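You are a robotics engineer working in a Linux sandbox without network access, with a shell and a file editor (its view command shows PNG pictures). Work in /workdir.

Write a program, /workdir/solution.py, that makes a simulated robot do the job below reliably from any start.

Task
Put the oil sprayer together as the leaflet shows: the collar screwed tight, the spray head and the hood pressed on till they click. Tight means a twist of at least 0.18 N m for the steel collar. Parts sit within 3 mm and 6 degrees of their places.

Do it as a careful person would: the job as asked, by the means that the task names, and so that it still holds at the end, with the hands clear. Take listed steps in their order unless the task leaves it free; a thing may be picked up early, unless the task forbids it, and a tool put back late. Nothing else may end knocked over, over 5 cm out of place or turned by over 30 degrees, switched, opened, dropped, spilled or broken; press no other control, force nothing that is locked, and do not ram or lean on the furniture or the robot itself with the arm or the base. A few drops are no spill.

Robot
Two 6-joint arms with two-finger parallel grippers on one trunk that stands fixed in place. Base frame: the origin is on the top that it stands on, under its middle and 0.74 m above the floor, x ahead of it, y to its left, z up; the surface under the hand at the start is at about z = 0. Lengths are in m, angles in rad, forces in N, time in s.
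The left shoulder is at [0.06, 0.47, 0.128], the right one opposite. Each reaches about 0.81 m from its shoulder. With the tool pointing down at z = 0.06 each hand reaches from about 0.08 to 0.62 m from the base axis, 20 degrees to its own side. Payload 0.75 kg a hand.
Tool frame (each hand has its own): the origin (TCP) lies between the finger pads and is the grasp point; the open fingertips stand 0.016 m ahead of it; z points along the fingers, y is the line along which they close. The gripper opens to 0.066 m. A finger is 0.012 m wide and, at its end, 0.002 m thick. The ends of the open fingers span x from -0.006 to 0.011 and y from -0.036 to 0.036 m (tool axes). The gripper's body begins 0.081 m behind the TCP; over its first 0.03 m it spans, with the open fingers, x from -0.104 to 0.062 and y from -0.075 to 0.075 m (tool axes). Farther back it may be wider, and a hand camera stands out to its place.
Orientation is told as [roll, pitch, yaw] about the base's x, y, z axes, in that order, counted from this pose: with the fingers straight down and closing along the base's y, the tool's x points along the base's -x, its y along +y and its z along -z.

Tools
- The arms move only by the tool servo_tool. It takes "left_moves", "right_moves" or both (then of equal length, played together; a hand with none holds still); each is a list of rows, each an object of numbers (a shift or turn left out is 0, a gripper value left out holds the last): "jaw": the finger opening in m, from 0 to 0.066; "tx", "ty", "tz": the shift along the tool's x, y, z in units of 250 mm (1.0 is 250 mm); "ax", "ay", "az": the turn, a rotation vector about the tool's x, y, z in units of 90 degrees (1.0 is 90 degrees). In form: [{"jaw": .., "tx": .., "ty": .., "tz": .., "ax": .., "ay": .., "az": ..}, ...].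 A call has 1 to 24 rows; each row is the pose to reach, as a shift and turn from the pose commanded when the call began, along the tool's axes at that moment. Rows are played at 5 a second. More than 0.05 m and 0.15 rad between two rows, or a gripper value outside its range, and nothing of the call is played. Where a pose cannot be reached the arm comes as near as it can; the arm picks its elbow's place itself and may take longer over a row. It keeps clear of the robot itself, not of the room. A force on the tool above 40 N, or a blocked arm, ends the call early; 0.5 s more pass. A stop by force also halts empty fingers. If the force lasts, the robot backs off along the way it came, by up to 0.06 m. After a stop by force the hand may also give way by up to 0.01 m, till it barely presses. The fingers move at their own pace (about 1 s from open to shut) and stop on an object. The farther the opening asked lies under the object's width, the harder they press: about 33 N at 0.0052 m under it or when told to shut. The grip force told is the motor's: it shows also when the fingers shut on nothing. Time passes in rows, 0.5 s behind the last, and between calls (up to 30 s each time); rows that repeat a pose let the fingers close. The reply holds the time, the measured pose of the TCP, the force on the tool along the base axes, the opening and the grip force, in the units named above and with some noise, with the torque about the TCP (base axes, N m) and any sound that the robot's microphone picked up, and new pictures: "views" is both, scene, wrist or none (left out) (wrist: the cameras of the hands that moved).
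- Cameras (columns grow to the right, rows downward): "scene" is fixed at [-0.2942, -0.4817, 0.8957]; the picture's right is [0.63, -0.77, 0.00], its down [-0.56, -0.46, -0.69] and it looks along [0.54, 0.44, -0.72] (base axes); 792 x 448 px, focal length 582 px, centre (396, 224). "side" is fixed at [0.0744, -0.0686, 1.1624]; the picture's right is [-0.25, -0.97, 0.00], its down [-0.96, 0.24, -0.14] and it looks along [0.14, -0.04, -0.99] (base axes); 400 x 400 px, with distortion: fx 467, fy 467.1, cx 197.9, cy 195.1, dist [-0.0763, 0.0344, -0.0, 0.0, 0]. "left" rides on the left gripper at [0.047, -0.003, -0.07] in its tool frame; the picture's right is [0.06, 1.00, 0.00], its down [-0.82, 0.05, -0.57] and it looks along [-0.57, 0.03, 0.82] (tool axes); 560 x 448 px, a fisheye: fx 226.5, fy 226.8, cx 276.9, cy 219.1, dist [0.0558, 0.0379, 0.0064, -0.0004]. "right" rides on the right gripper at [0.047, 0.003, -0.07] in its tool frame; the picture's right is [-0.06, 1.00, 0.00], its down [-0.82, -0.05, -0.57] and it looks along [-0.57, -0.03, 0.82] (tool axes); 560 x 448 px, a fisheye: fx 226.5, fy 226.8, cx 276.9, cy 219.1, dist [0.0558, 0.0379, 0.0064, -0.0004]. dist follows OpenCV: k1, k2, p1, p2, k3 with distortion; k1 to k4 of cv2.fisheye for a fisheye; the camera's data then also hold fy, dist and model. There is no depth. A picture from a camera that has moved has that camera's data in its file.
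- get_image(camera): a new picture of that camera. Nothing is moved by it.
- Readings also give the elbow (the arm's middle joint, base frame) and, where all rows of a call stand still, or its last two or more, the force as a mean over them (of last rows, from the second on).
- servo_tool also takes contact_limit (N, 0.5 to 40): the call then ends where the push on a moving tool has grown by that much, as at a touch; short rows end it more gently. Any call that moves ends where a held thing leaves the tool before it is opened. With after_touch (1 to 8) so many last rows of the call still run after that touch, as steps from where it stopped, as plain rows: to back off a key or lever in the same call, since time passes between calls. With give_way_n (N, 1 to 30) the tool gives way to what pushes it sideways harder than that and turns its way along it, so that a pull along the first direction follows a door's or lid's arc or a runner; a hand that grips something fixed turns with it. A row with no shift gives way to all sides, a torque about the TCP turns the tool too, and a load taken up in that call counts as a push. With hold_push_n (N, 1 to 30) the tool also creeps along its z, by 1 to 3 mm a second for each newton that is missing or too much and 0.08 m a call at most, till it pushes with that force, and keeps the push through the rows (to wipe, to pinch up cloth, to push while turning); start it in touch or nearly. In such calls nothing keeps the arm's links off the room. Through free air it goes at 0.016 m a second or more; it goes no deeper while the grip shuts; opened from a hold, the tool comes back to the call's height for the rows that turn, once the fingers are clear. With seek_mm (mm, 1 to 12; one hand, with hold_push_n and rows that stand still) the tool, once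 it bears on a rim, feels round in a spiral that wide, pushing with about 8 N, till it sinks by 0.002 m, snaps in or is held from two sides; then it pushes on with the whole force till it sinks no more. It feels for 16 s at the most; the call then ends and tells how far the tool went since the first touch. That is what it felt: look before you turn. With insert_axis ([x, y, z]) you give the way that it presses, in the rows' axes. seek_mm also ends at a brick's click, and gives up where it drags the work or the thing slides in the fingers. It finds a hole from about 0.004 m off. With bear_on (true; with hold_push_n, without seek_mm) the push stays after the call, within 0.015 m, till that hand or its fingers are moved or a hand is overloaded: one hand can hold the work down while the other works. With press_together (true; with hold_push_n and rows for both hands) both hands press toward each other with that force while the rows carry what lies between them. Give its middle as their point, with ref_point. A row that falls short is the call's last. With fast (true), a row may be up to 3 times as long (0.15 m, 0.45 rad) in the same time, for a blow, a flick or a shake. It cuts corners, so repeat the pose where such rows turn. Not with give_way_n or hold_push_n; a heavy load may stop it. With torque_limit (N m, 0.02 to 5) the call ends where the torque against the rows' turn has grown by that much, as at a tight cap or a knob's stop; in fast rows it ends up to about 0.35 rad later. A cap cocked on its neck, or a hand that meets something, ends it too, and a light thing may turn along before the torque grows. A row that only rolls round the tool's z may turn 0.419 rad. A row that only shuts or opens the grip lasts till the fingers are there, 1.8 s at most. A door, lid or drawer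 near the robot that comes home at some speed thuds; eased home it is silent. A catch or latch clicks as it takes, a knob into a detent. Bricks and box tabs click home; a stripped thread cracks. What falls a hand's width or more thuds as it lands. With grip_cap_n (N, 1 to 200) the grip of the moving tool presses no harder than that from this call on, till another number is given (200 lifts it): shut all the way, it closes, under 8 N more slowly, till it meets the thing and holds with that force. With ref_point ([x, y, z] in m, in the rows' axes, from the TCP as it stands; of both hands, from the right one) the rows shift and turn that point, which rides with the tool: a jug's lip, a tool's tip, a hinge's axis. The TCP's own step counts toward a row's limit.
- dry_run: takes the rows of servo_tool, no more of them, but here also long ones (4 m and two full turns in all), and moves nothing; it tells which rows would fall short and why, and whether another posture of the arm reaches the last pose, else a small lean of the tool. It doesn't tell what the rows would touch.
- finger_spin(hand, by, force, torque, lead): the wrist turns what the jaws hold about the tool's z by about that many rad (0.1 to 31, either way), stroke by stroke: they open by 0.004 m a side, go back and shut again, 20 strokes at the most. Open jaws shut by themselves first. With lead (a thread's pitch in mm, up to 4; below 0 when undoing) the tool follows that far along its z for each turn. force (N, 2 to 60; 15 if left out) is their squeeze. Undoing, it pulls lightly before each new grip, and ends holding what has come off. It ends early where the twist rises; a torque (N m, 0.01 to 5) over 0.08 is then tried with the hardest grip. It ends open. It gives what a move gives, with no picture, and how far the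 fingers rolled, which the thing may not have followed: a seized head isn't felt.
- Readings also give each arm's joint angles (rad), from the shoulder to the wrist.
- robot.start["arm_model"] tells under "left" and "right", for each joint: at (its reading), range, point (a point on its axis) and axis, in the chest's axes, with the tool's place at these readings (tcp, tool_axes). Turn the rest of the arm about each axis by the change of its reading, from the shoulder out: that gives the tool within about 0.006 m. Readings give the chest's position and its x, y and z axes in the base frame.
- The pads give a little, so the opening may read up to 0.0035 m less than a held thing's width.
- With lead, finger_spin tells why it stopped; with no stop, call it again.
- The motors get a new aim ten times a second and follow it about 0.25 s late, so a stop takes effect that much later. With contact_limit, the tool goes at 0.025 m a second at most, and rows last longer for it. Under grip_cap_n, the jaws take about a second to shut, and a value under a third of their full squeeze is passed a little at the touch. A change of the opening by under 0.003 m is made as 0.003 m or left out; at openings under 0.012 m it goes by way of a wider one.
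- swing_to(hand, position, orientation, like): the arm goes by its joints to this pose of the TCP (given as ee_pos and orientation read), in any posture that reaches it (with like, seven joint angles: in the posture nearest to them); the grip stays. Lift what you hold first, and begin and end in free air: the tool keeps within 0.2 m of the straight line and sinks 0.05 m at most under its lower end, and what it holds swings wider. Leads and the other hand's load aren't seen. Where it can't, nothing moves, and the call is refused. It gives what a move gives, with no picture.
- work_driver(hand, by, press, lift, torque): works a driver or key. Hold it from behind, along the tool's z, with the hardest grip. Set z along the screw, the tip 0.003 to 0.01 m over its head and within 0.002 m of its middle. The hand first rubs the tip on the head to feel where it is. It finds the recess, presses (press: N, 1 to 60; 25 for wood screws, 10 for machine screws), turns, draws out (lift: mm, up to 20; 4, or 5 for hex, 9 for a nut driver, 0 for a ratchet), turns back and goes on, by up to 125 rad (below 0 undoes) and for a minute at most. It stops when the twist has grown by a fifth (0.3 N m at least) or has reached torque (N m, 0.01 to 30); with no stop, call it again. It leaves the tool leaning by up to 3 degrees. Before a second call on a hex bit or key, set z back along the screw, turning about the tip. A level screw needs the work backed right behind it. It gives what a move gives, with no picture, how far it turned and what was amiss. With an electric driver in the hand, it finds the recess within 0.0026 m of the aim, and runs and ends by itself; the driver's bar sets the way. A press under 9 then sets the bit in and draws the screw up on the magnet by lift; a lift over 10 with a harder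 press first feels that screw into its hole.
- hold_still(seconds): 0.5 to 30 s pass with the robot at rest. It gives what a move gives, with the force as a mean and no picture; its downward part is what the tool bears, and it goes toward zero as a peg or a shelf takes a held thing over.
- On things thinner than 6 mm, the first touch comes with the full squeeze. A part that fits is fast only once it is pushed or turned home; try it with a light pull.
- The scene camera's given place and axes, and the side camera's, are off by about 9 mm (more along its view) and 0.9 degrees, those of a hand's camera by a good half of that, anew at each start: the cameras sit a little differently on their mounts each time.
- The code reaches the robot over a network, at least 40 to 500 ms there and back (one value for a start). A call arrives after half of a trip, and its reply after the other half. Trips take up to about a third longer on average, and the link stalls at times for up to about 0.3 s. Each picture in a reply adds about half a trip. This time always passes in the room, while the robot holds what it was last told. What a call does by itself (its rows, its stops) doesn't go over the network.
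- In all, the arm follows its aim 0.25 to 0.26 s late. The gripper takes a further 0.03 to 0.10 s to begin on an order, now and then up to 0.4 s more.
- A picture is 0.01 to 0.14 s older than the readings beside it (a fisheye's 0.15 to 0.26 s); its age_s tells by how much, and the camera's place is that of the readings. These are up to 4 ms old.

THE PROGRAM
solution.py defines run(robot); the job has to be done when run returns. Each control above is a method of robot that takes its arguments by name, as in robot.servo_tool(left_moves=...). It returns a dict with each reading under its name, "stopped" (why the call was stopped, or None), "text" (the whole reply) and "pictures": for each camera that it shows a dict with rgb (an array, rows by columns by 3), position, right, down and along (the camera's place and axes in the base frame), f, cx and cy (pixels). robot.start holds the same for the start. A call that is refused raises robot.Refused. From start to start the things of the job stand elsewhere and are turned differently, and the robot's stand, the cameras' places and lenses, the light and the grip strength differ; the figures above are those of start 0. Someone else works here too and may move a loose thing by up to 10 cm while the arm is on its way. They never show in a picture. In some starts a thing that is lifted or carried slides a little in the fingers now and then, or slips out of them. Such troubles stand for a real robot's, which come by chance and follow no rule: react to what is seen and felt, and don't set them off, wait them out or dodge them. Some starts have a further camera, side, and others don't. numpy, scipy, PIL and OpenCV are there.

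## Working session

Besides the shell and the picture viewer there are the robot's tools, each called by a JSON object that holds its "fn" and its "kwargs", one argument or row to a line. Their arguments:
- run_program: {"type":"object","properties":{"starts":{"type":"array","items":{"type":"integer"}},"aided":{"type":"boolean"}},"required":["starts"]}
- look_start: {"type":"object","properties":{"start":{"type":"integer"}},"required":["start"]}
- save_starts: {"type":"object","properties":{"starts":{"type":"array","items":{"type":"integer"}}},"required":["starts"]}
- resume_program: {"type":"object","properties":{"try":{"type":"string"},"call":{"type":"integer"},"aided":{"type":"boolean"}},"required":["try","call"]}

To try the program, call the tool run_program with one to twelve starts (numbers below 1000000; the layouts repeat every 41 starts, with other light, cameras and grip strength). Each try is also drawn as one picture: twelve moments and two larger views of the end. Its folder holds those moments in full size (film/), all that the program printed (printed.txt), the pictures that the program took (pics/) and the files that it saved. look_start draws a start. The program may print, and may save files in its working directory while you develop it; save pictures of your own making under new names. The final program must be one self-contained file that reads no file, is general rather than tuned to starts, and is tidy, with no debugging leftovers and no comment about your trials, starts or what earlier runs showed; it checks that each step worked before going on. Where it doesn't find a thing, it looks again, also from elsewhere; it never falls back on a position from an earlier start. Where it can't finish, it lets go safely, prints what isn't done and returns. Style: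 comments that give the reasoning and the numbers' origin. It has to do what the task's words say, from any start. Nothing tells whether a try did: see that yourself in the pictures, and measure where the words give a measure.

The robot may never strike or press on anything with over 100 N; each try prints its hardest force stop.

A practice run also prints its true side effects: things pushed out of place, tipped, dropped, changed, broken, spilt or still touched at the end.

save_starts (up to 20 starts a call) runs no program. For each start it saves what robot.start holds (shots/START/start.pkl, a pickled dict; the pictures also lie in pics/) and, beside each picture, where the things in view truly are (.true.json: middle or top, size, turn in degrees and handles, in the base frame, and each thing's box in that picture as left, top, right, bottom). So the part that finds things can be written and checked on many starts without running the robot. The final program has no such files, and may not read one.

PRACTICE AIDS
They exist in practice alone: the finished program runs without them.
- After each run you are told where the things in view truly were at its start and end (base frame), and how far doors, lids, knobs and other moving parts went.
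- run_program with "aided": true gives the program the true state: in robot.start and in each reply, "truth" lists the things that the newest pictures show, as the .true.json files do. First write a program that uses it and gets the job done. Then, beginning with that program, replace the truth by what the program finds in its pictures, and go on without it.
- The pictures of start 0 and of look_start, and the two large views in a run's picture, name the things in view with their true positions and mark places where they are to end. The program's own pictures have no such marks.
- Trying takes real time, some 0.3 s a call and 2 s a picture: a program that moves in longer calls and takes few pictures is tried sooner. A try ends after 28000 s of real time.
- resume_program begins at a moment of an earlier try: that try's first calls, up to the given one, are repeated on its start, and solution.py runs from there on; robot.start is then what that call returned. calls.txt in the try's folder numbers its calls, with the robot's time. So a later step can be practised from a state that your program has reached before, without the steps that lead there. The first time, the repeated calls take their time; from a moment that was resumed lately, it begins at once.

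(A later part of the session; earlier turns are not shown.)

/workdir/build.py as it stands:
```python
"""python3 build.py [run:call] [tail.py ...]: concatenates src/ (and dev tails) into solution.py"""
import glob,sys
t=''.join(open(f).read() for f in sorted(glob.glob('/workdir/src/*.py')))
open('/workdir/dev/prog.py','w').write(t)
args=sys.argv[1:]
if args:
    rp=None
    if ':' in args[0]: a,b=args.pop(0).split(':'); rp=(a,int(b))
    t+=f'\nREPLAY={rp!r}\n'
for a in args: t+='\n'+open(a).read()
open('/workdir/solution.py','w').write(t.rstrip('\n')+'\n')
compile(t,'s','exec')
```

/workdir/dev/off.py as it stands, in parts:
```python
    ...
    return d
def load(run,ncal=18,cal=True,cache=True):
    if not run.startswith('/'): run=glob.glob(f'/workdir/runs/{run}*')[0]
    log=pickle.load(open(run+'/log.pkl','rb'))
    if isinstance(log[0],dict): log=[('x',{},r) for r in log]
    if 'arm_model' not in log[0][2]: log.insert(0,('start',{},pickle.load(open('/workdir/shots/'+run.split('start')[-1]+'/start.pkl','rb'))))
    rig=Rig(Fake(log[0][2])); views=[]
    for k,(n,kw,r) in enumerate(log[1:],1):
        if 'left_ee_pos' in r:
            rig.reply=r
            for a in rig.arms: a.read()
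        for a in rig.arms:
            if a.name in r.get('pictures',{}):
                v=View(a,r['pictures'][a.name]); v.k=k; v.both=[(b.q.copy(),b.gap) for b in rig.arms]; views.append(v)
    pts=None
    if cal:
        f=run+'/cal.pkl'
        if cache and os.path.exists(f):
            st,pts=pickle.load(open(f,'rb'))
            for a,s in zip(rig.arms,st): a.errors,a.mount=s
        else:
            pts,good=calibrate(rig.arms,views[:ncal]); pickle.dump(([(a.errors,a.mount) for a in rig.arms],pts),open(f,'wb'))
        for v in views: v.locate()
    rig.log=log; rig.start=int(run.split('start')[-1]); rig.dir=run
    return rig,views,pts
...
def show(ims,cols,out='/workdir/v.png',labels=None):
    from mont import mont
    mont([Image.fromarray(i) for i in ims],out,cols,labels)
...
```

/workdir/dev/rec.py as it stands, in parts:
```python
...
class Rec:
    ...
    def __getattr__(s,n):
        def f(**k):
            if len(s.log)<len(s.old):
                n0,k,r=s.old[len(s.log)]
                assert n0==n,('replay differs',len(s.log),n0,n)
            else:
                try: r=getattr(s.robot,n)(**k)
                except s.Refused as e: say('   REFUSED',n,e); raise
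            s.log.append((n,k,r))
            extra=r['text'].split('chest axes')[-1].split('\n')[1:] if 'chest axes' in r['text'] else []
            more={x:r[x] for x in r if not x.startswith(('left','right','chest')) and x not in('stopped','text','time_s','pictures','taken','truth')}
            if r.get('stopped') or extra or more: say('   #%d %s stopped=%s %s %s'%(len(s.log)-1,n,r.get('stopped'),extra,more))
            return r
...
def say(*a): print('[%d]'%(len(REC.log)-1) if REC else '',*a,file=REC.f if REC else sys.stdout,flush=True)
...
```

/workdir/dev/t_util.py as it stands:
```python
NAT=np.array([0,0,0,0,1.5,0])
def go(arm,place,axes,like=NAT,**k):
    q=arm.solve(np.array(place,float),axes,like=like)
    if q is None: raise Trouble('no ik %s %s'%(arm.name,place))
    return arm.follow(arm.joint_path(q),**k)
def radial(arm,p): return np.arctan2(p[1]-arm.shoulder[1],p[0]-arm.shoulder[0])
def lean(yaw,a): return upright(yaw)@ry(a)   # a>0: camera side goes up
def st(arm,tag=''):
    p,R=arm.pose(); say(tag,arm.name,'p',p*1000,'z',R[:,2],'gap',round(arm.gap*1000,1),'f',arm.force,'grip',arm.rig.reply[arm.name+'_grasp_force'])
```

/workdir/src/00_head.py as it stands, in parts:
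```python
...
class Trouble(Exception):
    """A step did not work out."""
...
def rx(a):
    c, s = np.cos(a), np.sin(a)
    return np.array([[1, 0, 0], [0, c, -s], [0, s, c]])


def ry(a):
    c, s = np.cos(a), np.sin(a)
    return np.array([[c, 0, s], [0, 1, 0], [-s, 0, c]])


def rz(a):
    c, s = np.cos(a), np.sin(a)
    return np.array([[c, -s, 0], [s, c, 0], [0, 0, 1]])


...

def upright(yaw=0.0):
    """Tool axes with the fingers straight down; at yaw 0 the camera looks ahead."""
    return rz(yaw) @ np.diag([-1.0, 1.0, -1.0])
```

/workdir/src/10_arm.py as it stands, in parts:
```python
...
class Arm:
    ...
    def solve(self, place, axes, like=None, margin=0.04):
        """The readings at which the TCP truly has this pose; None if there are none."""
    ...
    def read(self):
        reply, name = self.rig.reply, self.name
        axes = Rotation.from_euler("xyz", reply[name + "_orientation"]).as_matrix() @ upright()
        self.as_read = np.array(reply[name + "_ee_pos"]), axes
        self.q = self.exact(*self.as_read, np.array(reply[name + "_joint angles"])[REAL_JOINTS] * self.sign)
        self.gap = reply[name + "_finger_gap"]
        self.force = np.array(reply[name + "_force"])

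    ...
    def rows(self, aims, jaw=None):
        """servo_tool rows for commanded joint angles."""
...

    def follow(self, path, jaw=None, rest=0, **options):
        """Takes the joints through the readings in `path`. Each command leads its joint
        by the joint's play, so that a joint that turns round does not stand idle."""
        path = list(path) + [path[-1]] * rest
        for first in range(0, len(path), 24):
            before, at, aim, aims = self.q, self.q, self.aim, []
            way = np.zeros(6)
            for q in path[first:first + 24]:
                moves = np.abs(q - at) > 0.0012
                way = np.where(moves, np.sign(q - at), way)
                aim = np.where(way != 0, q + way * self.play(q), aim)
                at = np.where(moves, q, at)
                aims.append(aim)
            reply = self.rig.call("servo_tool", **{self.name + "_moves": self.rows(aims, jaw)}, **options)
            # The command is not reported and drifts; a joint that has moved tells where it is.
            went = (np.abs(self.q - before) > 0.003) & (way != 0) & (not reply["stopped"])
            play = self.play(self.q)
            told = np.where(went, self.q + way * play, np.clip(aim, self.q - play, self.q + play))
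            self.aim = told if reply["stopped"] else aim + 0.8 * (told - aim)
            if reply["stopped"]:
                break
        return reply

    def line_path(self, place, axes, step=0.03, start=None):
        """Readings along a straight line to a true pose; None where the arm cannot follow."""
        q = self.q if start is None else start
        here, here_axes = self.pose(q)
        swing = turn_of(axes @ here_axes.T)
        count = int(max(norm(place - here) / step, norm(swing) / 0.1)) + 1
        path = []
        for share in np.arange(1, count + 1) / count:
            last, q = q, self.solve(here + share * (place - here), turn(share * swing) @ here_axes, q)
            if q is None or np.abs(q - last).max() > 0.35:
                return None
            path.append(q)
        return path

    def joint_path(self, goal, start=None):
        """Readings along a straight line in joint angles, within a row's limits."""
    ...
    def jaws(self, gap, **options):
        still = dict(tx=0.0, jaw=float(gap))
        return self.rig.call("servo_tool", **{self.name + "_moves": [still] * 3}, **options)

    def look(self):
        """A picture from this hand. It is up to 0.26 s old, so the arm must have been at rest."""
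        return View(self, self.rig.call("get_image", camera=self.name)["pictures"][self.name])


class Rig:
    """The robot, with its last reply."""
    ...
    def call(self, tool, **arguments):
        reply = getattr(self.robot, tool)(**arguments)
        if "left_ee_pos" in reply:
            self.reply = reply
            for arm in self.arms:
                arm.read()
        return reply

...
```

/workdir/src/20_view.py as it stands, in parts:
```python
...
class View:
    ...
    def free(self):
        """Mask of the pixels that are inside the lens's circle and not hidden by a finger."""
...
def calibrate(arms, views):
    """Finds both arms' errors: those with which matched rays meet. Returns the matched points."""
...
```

```bash
cd /workdir && python3 - <<'EOF'
s=open('src/10_arm.py').read()
a=s.index('    def follow(self'); b=s.index('    def line_path')
s=s[:a]+'''    def follow(self, path, jaw=None, rest=0, **options):
        """Takes the joints through the readings in `path`. Each command leads its joint
        by the joint's play, so that a joint that turns round does not stand idle.
        Tells whether a contact_limit ended the move; any other stop is a Trouble."""
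        path = list(path) + [path[-1]] * rest
        for first in range(0, len(path), 24):
            before, at, aim, aims = self.q, self.q, self.aim, []
            way = np.zeros(6)
            for q in path[first:first + 24]:
                moves = np.abs(q - at) > 0.0012
                way = np.where(moves, np.sign(q - at), way)
                aim = np.where(way != 0, q + way * self.play(q), aim)
                at = np.where(moves, q, at)
                aims.append(aim)
            stop = self.servo(self.rows(aims, jaw), **options)
            if stop:
                if "contact_limit" in options and "left the tool" not in stop and "out of reach" not in stop:
                    return True
                raise Trouble(f"the {self.name} arm was stopped: {stop}")
            # The command is not reported and drifts; a joint that has moved tells where it is.
            went = (np.abs(self.q - before) > 0.003) & (way != 0)
            play = self.play(self.q)
            told = np.where(went, self.q + way * play, np.clip(aim, self.q - play, self.q + play))
            self.aim = aim + 0.8 * (told - aim)
        return False

    def servo(self, rows, **options):
        """Plays rows; tells why they fell short, if they did."""
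        reply = self.rig.call("servo_tool", **{self.name + "_moves": rows}, **options)
        stop = reply["stopped"] or ("out of reach" if "out of reach" in reply["text"] else None)
        if stop:
            self.aim = self.q.copy()
        return stop

'''+s[b:]
s=s.replace('''        still = dict(tx=0.0, jaw=float(gap))
        return self.rig.call("servo_tool", **{self.name + "_moves": [still] * 3}, **options)
''','''        self.servo([dict(jaw=float(gap))] * 4, **options)
''')
s=s.replace("step=0.03","step=0.025").replace("/ 0.028","/ 0.025")
open('src/10_arm.py','w').write(s)
s=open('src/00_head.py').read()
s=s.replace('''def upright(yaw=0.0):
    """Tool axes with the fingers straight down; at yaw 0 the camera looks ahead."""
    return rz(yaw) @ np.diag([-1.0, 1.0, -1.0])
''','''def attitude(yaw=0.0, lean=0.0):
    """Tool axes. Without lean the fingers point down, and at yaw 0 the camera looks ahead.
    The lean is about the jaws' line; above 0 it raises the camera's side."""
    return rz(yaw) @ np.diag([-1.0, 1.0, -1.0]) @ ry(lean)
''')
open('src/00_head.py','w').write(s)
EOF
sed -i 's/upright()/attitude()/' src/10_arm.py
cat > dev/t_survey.py <<'EOF'
SURVEY=[(0.22,0.30,0.24,0.0,0.0,0.0),(0.24,0.18,0.2,-0.6,0.5,0.3),(0.26,0.2,0.2,0.0,0.5,0.4),(0.27,0.03,0.21,0.1,-0.1,-0.1),(0.27,0.1,0.2,0.7,0.4,0),
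        (0.24,0.3,0.21,0.9,-0.5,0),(0.26,0.1,0.2,1.6,0.5,0),(0.20,0.04,0.24,2.1,0,0),(0.28,-0.02,0.2,2.7,0.5,0),(0.29,0.23,0.2,3.2,0.5,-0.3)]
def survey_pose(arm,x,y,z,yaw,a,b):
    return np.array([x,y*arm.side,z]), attitude(-arm.side*yaw,a)@rx(b*arm.side)
def park(arm):
    q=np.array([-arm.side*0.35,-0.55,1.95,0,1.74,0]); arm.follow(arm.joint_path(q))
def survey(rig):
    views=[]
    for arm in rig.arms: park(arm)
    for arm in rig.arms:
        for s in SURVEY:
            q=arm.solve(*survey_pose(arm,*s),like=np.array([0,0,0,0,1.5,0]))
            if q is None: say('skip',s); continue
            arm.follow(arm.joint_path(q),rest=2); views.append(arm.look())
        park(arm)
    pts,good=calibrate(rig.arms,views)
    say(len(pts),good,*[np.round(a.errors*1000,1) for a in rig.arms])
    return views,pts
EOF
cat > dev/t1.py <<'EOF'
@recorded
def run(robot):
    rig=Rig(robot); views,pts=survey(rig)
EOF
sed -i 's/^def lean(yaw,a).*/lean=attitude/' dev/t_util.py
sed -i 's/def load(run,ncal=18,/def load(run,ncal=20,/' dev/off.py
python3 - <<'EOF'
s=open('/workdir/dev/rec.py').read()
s=s.replace("if not x.startswith(('left','right','chest'))","if not x.startswith(('left_','right_','chest','left joints','right joints'))")
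s=s.replace("extra=r['text'].split('chest axes')[-1].split('\\n')[1:] if 'chest axes' in r['text'] else []","extra=''")
open('/workdir/dev/rec.py','w').write(s)
EOF
python3 build.py dev/rec.py dev/t_survey.py dev/t1.py
```

```text
(no output)
```

{"fn": "run_program", "kwargs": {
  "starts": [0,1,6,9,10,14,15,26,27,28,34,38]
}}

```text
start 0: the program ran to its end; ended at 97 s after 46 calls; force stops 0; side effects: none; picture: runs/010_start0/film.png
truly, at the start (base frame, m): glass sprayer bottle middle [0.216, -0.158, 0.068], turned 66.0 degrees; steel filter tube middle [0.287, 0.172, 0.059], turned 145.0 degrees; white spray pump middle [0.287, -0.007, 0.023], turned 102.0 degrees; steel collar middle [0.342, 0.096, 0.027], turned 8.0 degrees; green spray head middle [0.154, -0.223, 0.022], turned 167.0 degrees; pale green hood middle [0.3, -0.129, 0.032], turned 102.0 degrees; drying block middle [0.243, 0.13, 0.032], turned -89.0 degrees
truly, at the end (base frame, m): glass sprayer bottle middle [0.216, -0.158, 0.068], turned 66.0 degrees; steel filter tube middle [0.287, 0.172, 0.059], turned 145.0 degrees; white spray pump middle [0.287, -0.007, 0.023], turned 102.0 degrees; steel collar middle [0.342, 0.096, 0.027], turned 8.0 degrees; green spray head middle [0.154, -0.223, 0.022], turned 167.0 degrees; pale green hood middle [0.3, -0.129, 0.032], turned 102.0 degrees; drying block middle [0.243, 0.13, 0.032], turned -89.0 degrees

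start 1: the program ran to its end; ended at 89 s after 46 calls; force stops 0; side effects: none; picture: runs/010_start1/film.png
truly, at the start (base frame, m): glass sprayer bottle middle [0.432, 0.242, 0.068], turned 58.0 degrees; steel filter tube middle [0.353, 0.064, 0.059], turned 163.0 degrees; white spray pump middle [0.446, -0.029, 0.023], turned 44.0 degrees; steel collar middle [0.436, -0.146, 0.027], turned -44.0 degrees; green spray head middle [0.229, -0.204, 0.022], turned -118.0 degrees; pale green hood middle [0.426, 0.092, 0.032], turned 34.0 degrees; drying block middle [0.346, 0.16, 0.032], turned -92.0 degrees; small maple board middle [0.342, -0.005, 0.006], turned -92.0 degrees; oil sprayer leaflet middle [0.618, 0.034, 0.133], turned -90.0 degrees
truly, at the end (base frame, m): glass sprayer bottle middle [0.432, 0.242, 0.068], turned 58.0 degrees; steel filter tube middle [0.353, 0.064, 0.059], turned 163.0 degrees; white spray pump middle [0.446, -0.029, 0.023], turned 44.0 degrees; steel collar middle [0.436, -0.146, 0.027], turned -44.0 degrees; green spray head middle [0.229, -0.204, 0.022], turned -118.0 degrees; pale green hood middle [0.426, 0.092, 0.032], turned 34.0 degrees; drying block middle [0.346, 0.16, 0.032], turned -92.0 degrees

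start 6: the program ran to its end; ended at 105 s after 46 calls; force stops 0; side effects: none; picture: runs/010_start6/film.png
truly, at the start (base frame, m): glass sprayer bottle middle [0.268, 0.0, 0.068], turned -90.0 degrees; steel filter tube middle [0.299, 0.075, 0.059], turned 65.0 degrees; white spray pump middle [0.421, -0.043, 0.023], turned 28.0 degrees; steel collar middle [0.424, 0.024, 0.027], turned 63.0 degrees; green spray head middle [0.174, -0.133, 0.022], turned -116.0 degrees; pale green hood middle [0.311, -0.147, 0.032], turned 108.0 degrees; drying block middle [0.308, 0.165, 0.032], turned -90.0 degrees; small maple board middle [0.308, 0.0, 0.006], turned -90.0 degrees; oil sprayer leaflet middle [0.563, 0.0, 0.133], turned -90.0 degrees
truly, at the end (base frame, m): glass sprayer bottle middle [0.268, 0.0, 0.068], turned -90.0 degrees; steel filter tube middle [0.299, 0.075, 0.059], turned 65.0 degrees; white spray pump middle [0.421, -0.043, 0.023], turned 28.0 degrees; steel collar middle [0.424, 0.024, 0.027], turned 63.0 degrees; green spray head middle [0.174, -0.133, 0.022], turned -116.0 degrees; pale green hood middle [0.311, -0.147, 0.032], turned 108.0 degrees; drying block middle [0.308, 0.165, 0.032], turned -90.0 degrees

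start 9: the program ran to its end; ended at 79 s after 46 calls; force stops 0; side effects: none; picture: runs/010_start9/film.png
truly, at the start (base frame, m): glass sprayer bottle middle [0.168, -0.061, 0.068], turned 33.0 degrees; steel filter tube middle [0.299, -0.159, 0.059], turned -22.0 degrees; white spray pump middle [0.28, 0.239, 0.023], turned 150.0 degrees; steel collar middle [0.328, -0.096, 0.027], turned 167.0 degrees; green spray head middle [0.049, -0.116, 0.01], turned 75.0 degrees; pale green hood middle [0.227, 0.019, 0.032], turned -128.0 degrees; oil sprayer leaflet middle [0.477, -0.05, 0.133], turned -88.0 degrees; drying block middle [0.208, 0.165, 0.032], turned -90.0 degrees; small maple board middle [0.208, 0.0, 0.006], turned -90.0 degrees
truly, at the end (base frame, m): glass sprayer bottle middle [0.168, -0.061, 0.068], turned 33.0 degrees; steel filter tube middle [0.299, -0.159, 0.059], turned -22.0 degrees; white spray pump middle [0.28, 0.239, 0.023], turned 150.0 degrees; steel collar middle [0.328, -0.096, 0.027], turned 167.0 degrees; green spray head middle [0.049, -0.116, 0.01], turned 75.0 degrees; pale green hood middle [0.227, 0.019, 0.032], turned -128.0 degrees; drying block middle [0.208, 0.165, 0.032], turned -90.0 degrees

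start 10: the program ran to its end; ended at 90 s after 46 calls; force stops 0; side effects: none; picture: runs/010_start10/film.png
truly, at the start (base frame, m): glass sprayer bottle middle [0.164, -0.158, 0.068], turned 107.0 degrees; steel filter tube middle [0.237, -0.111, 0.059], turned 103.0 degrees; white spray pump middle [0.209, 0.206, 0.076], turned -90.0 degrees; steel collar middle [0.303, 0.091, 0.027], turned -162.0 degrees; green spray head middle [0.104, -0.053, 0.022], turned 142.0 degrees; pale green hood middle [0.25, -0.229, 0.032], turned -12.0 degrees; oil sprayer leaflet middle [0.473, 0.027, 0.133], turned -90.0 degrees; drying block middle [0.208, 0.165, 0.032], turned -90.0 degrees; small maple board middle [0.208, 0.0, 0.006], turned -90.0 degrees
truly, at the end (base frame, m): glass sprayer bottle middle [0.164, -0.158, 0.068], turned 107.0 degrees; steel filter tube middle [0.237, -0.111, 0.059], turned 103.0 degrees; white spray pump middle [0.209, 0.206, 0.076], turned -90.0 degrees; steel collar middle [0.303, 0.091, 0.027], turned -162.0 degrees; green spray head middle [0.104, -0.053, 0.022], turned 142.0 degrees; pale green hood middle [0.25, -0.229, 0.032], turned -12.0 degrees; drying block middle [0.208, 0.165, 0.032], turned -90.0 degrees

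start 14: the program ran to its end; ended at 88 s after 46 calls; force stops 0; side effects: none; picture: runs/010_start14/film.png
truly, at the start (base frame, m): glass sprayer bottle middle [0.164, -0.063, 0.068], turned 140.0 degrees; steel filter tube middle [0.258, 0.062, 0.059], turned -168.0 degrees; white spray pump middle [0.294, -0.051, 0.023], turned -37.0 degrees; steel collar middle [0.32, 0.019, 0.027], turned 110.0 degrees; green spray head middle [0.135, -0.334, 0.01], turned 57.0 degrees; pale green hood middle [0.312, -0.207, 0.032], turned 33.0 degrees; drying block middle [0.202, 0.146, 0.032], turned -89.0 degrees
truly, at the end (base frame, m): glass sprayer bottle middle [0.164, -0.063, 0.068], turned 140.0 degrees; steel filter tube middle [0.258, 0.062, 0.059], turned -168.0 degrees; white spray pump middle [0.294, -0.051, 0.023], turned -37.0 degrees; steel collar middle [0.32, 0.019, 0.027], turned 110.0 degrees; green spray head middle [0.135, -0.334, 0.01], turned 57.0 degrees; pale green hood middle [0.312, -0.207, 0.032], turned 33.0 degrees; drying block middle [0.202, 0.146, 0.032], turned -89.0 degrees; oil sprayer leaflet middle [0.469, 0.094, 0.133], turned -89.0 degrees

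start 15: the program ran to its end; ended at 101 s after 46 calls; force stops 0; side effects: none; picture: runs/010_start15/film.png
truly, at the start (base frame, m): glass sprayer bottle middle [0.27, -0.039, 0.068], turned 105.0 degrees; steel filter tube middle [0.417, 0.132, 0.059], turned 121.0 degrees; white spray pump middle [0.375, 0.226, 0.023], turned 24.0 degrees; steel collar middle [0.398, -0.019, 0.027], turned 49.0 degrees; green spray head middle [0.13, -0.107, 0.01], turned -2.0 degrees; pale green hood middle [0.295, -0.131, 0.032], turned -167.0 degrees; drying block middle [0.308, 0.165, 0.032], turned -90.0 degrees; small maple board middle [0.308, 0.0, 0.006], turned -90.0 degrees; oil sprayer leaflet middle [0.565, 0.027, 0.133], turned -91.0 degrees
truly, at the end (base frame, m): glass sprayer bottle middle [0.27, -0.039, 0.068], turned 105.0 degrees; steel filter tube middle [0.417, 0.132, 0.059], turned 121.0 degrees; white spray pump middle [0.375, 0.226, 0.023], turned 24.0 degrees; steel collar middle [0.398, -0.019, 0.027], turned 49.0 degrees; green spray head middle [0.13, -0.107, 0.01], turned -2.0 degrees; pale green hood middle [0.295, -0.131, 0.032], turned -167.0 degrees; drying block middle [0.308, 0.165, 0.032], turned -90.0 degrees

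start 26: the program ran to its end; ended at 83 s after 46 calls; force stops 0; side effects: none; picture: runs/010_start26/film.png
truly, at the start (base frame, m): glass sprayer bottle middle [0.316, -0.149, 0.068], turned -148.0 degrees; steel filter tube middle [0.443, 0.021, 0.059], turned 158.0 degrees; white spray pump middle [0.35, -0.072, 0.023], turned -57.0 degrees; steel collar middle [0.449, -0.152, 0.027], turned -172.0 degrees; green spray head middle [0.293, 0.027, 0.022], turned -164.0 degrees; pale green hood middle [0.414, -0.057, 0.032], turned -162.0 degrees; drying block middle [0.35, 0.095, 0.032], turned -90.0 degrees; small maple board middle [0.351, -0.07, 0.006], turned -90.0 degrees; oil sprayer leaflet middle [0.62, -0.019, 0.133], turned -92.0 degrees
truly, at the end (base frame, m): glass sprayer bottle middle [0.316, -0.149, 0.068], turned -148.0 degrees; steel filter tube middle [0.443, 0.021, 0.059], turned 158.0 degrees; white spray pump middle [0.35, -0.072, 0.023], turned -57.0 degrees; steel collar middle [0.449, -0.152, 0.027], turned -172.0 degrees; green spray head middle [0.293, 0.027, 0.022], turned -164.0 degrees; pale green hood middle [0.414, -0.057, 0.032], turned -162.0 degrees; drying block middle [0.35, 0.095, 0.032], turned -90.0 degrees; herb rub tin middle [0.088, 0.715, 0.012], turned -79.0 degrees; small maple board middle [0.351, -0.07, 0.006], turned -90.0 degrees

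start 27: the program ran to its end; ended at 77 s after 46 calls; force stops 0; side effects: none; picture: runs/010_start27/film.png
truly, at the start (base frame, m): glass sprayer bottle middle [0.318, 0.0, 0.068], turned -90.0 degrees; steel filter tube middle [0.462, -0.064, 0.059], turned 58.0 degrees; white spray pump middle [0.338, -0.102, 0.023], turned -12.0 degrees; steel collar middle [0.397, -0.031, 0.027], turned 110.0 degrees; green spray head middle [0.204, -0.125, 0.01], turned -89.0 degrees; pale green hood middle [0.465, -0.194, 0.032], turned 151.0 degrees; drying block middle [0.358, 0.165, 0.032], turned -90.0 degrees; small maple board middle [0.358, 0.0, 0.006], turned -90.0 degrees; oil sprayer leaflet middle [0.618, 0.046, 0.133], turned -89.0 degrees
truly, at the end (base frame, m): glass sprayer bottle middle [0.318, 0.0, 0.068], turned -90.0 degrees; steel filter tube middle [0.462, -0.064, 0.059], turned 58.0 degrees; white spray pump middle [0.338, -0.102, 0.023], turned -12.0 degrees; steel collar middle [0.397, -0.031, 0.027], turned 110.0 degrees; green spray head middle [0.204, -0.125, 0.01], turned -89.0 degrees; pale green hood middle [0.465, -0.194, 0.032], turned 151.0 degrees; drying block middle [0.358, 0.165, 0.032], turned -90.0 degrees

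start 28: the program ran to its end; ended at 79 s after 46 calls; force stops 0; side effects: none; picture: runs/010_start28/film.png
truly, at the start (base frame, m): glass sprayer bottle middle [0.218, 0.0, 0.068], turned -90.0 degrees; steel filter tube middle [0.333, 0.144, 0.059], turned -105.0 degrees; white spray pump middle [0.381, 0.039, 0.024], turned 11.0 degrees; steel collar middle [0.346, -0.057, 0.027], turned -152.0 degrees; green spray head middle [0.074, -0.141, 0.01], turned 141.0 degrees; pale green hood middle [0.237, -0.126, 0.032], turned 119.0 degrees; small maple board middle [0.258, 0.0, 0.006], turned -90.0 degrees; drying block middle [0.258, 0.165, 0.032], turned -90.0 degrees; oil sprayer leaflet middle [0.513, 0.0, 0.133], turned -90.0 degrees
truly, at the end (base frame, m): glass sprayer bottle middle [0.218, 0.0, 0.068], turned -90.0 degrees; steel filter tube middle [0.333, 0.144, 0.059], turned -105.0 degrees; white spray pump middle [0.381, 0.039, 0.024], turned 11.0 degrees; steel collar middle [0.346, -0.057, 0.027], turned -152.0 degrees; green spray head middle [0.074, -0.141, 0.01], turned 141.0 degrees; pale green hood middle [0.237, -0.126, 0.032], turned 119.0 degrees; drying block middle [0.258, 0.165, 0.032], turned -90.0 degrees

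start 34: the program ran to its end; ended at 87 s after 46 calls; force stops 0; side effects: none; picture: runs/010_start34/film.png
truly, at the start (base frame, m): glass sprayer bottle middle [0.296, -0.344, 0.068], turned 19.0 degrees; steel filter tube middle [0.358, -0.044, 0.059], turned 81.0 degrees; white spray pump middle [0.368, 0.007, 0.023], turned -164.0 degrees; steel collar middle [0.316, -0.19, 0.027], turned -99.0 degrees; green spray head middle [0.169, 0.086, 0.022], turned 27.0 degrees; pale green hood middle [0.234, -0.275, 0.032], turned -100.0 degrees
truly, at the end (base frame, m): glass sprayer bottle middle [0.296, -0.344, 0.068], turned 19.0 degrees; steel filter tube middle [0.358, -0.044, 0.059], turned 81.0 degrees; white spray pump middle [0.368, 0.007, 0.023], turned -164.0 degrees; steel collar middle [0.316, -0.19, 0.027], turned -99.0 degrees; green spray head middle [0.169, 0.086, 0.022], turned 27.0 degrees; pale green hood middle [0.234, -0.275, 0.032], turned -100.0 degrees; small maple board middle [0.258, -0.1, 0.006], turned -90.0 degrees; drying block middle [0.258, 0.065, 0.032], turned -90.0 degrees; oil sprayer leaflet middle [0.515, -0.101, 0.133], turned -91.0 degrees

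start 38: the program ran to its end; ended at 90 s after 46 calls; force stops 0; side effects: none; picture: runs/010_start38/film.png
truly, at the start (base frame, m): glass sprayer bottle middle [0.215, -0.003, 0.068], turned -89.0 degrees; steel filter tube middle [0.374, -0.057, 0.059], turned 24.0 degrees; white spray pump middle [0.337, 0.097, 0.023], turned 68.0 degrees; steel collar middle [0.29, 0.004, 0.027], turned 73.0 degrees; green spray head middle [0.165, -0.079, 0.022], turned -169.0 degrees; pale green hood middle [0.29, -0.185, 0.032], turned -148.0 degrees; drying block middle [0.251, 0.163, 0.032], turned -89.0 degrees; oil sprayer leaflet middle [0.526, 0.012, 0.133], turned -91.0 degrees; small maple board middle [0.255, -0.002, 0.006], turned -89.0 degrees
truly, at the end (base frame, m): glass sprayer bottle middle [0.215, -0.003, 0.068], turned -89.0 degrees; steel filter tube middle [0.374, -0.057, 0.059], turned 24.0 degrees; white spray pump middle [0.337, 0.097, 0.023], turned 68.0 degrees; steel collar middle [0.29, 0.004, 0.027], turned 73.0 degrees; green spray head middle [0.165, -0.079, 0.022], turned -169.0 degrees; pale green hood middle [0.29, -0.185, 0.032], turned -148.0 degrees; drying block middle [0.251, 0.163, 0.032], turned -89.0 degrees
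```

```bash
cd /workdir; cat runs/010*/out.txt | cut -c1-260
```

```text
[46] 2654 0.6450344149459194 [  32.1   -8.5   -3.9 -122.5  -18.8  -22.5    0.5    3.8    1.9   -3.    -0.5   -1.2    0.5   -1.6   -0.8] [-18.  -16.7   4.2  -0.2  34.9 -54.7  -2.2   0.5   3.2  -2.8  -0.5  -1.8   0.9   0.2  -1.7]
[46] real time 90
[46] 1915 0.6129929221435794 [ -7.7   2.3   1.3   7.8 -23.3  12.2  -0.5   0.2  -6.   -0.    0.7   0.3  -0.1  -0.5   0.1] [ -1.2  -0.5   6.3  -9.1 -15.5  28.4  -1.6   0.8   3.7  -8.4  -6.4   0.7  -0.2   0.7   1.2]
[46] real time 97
[46] 2223 0.6294034758102396 [ -4.9   8.5  -1.8  13.9  25.5 -61.7  -2.3   3.    1.5  -4.8  -5.6  -2.3  -0.    0.2  -0.9] [ 1.9 15.2 -5.4 -6.9 35.4 70.9  0.4  2.8  5.9 -3.2  1.   1.8 -0.4 -1.  -1. ]
[46] real time 103
[46] 2699 0.6452422312294924 [ -1.9  -5.4   3.3 -12.5  11.4  -9.8   3.5   1.5  -1.8  -1.4   3.4  -0.6   0.1  -1.    1.2] [  1.8  -3.3   7.3 -25.1  32.6 -26.3   4.5   4.6  -1.4  -4.7  -8.1  -1.4  -0.1  -1.1  -1.3]
[46] real time 93
[46] 2287 0.6508812911446167 [ 14.3  -7.3   2.8 -34.2  10.   -9.5  -1.5  -1.6  -0.7   2.5  -0.9  -0.    0.4   0.    0.1] [-17.4 -10.8  11.4  57.9   1.5 -39.1  -1.3  -1.   -2.3  -2.5  -3.9  -1.1   0.6  -1.4  -0.7]
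[46] real time 99
[46] 2213 0.6330235573805921 [ 16.4  -6.7   8.  -63.6  -8.4  63.8  -1.9  -1.2   2.9   3.3   0.1   2.1   0.2  -1.9  -1.3] [-7.  -1.8  5.3  0.3 15.  -4.8 -4.7 -5.5 -1.  -8.7  4.5  0.6  0.2 -1.1 -0.1]
[46] real time 86
[46] 1764 0.6306281267370761 [-16.8   6.3   6.   39.8 -49.5 -11.9  -3.6   4.9   0.8 -10.2  -0.1  -1.    0.   -2.2  -3.6] [ -7.2   3.    2.   14.8 -31.2  43.1   0.5   4.3  -1.9   4.9  -3.8   0.7  -0.1  -0.8  -1.6]
[46] real time 90
[46] 1904 0.5857532886572351 [-22.6  23.4 -12.5  62.7 -15.7  33.1  -1.3  -0.4   3.1  -6.4   1.3   1.1  -0.9   0.    0.6] [ 12.8  23.8 -13.3 -47.8  -7.3  -8.5  -1.2  -3.5   2.7  -6.4  -1.1   0.2  -0.8   0.1  -2.1]
[46] real time 96
[46] 2567 0.6449396084964598 [ 15.6 -15.8   3.4 -47.   13.9  18.9   1.7   2.7  -5.2   1.9   5.2   0.2   0.3  -0.3   0.3] [ 23.9   4.  -17.1 -78.4  28.5  25.6  -2.5   0.2   3.5  -2.2   1.5   0.7  -0.1   1.5   0.4]
[46] real time 103
[46] 2433 0.6239369425430409 [-10.    7.7 -10.7  35.8  21.5  -4.2  -3.   -2.3   0.5  -1.5  -0.1   0.2  -0.2  -0.2   0.6] [ -0.7  -6.7   5.2  14.9 -10.1  54.2  -7.    0.1   4.3  -3.6   0.4   1.6   0.2  -0.3  -1.2]
[46] real time 88
[46] 2441 0.6846993266775018 [18.  -1.   1.8 -0.  71.7 39.9  0.7 -0.3  3.1  0.9 -6.3  1.3 -0.2 -1.1 -0.6] [ 25.1  -3.5  -6.8 -16.5 -17.3  17.2  -0.2   2.9   0.1  -0.1   1.3   0.1  -0.1   1.3   0.4]
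[46] real time 105
[46] 2264 0.6171892623505527 [-10.9  -2.4 -10.1  16.   -3.8 -28.9   9.1  -0.6 -11.   -7.6   6.4  -0.9   0.2   2.2   4. ] [ 16.9  11.9  -5.2 -66.3  23.5  46.   -0.2  -4.6  -7.2  -0.5  -1.4   2.1  -0.6  -0.9  -1.8]
[46] real time 87
```

```bash
cd /workdir && sed -i 's/upright(/attitude(/g' dev/a4.py && cd dev && python3 - <<'EOF'
from off import *
ims=[]
for s,i in((15,14),(26,12),(27,16),(1,1)):
    rig,views,pts=load(f'010_start{s}/'.rstrip('/')+'' if False else f'/workdir/runs/010_start{s}')
    v=views[i]; L=np.log(cv2.GaussianBlur(v.rgb.astype('f4'),(0,0),0.8)+20)
    u=L[...,2]-L[...,0]; w=L[...,1]-L[...,0]; 
    g=lambda x:np.repeat(np.uint8(np.clip(x*255,0,255))[...,None],3,2)
    gx,gy=cv2.Sobel(L,-1,1,0)/8,cv2.Sobel(L,-1,0,1)/8
    m=np.sqrt((gx**2+gy**2).mean(2))
    ims+=[v.rgb,g((u+0.8)*v.free()),g(w*2+0.7),g(m/0.05)]
show(ims,4)
EOF
```

```text
(no output)
```

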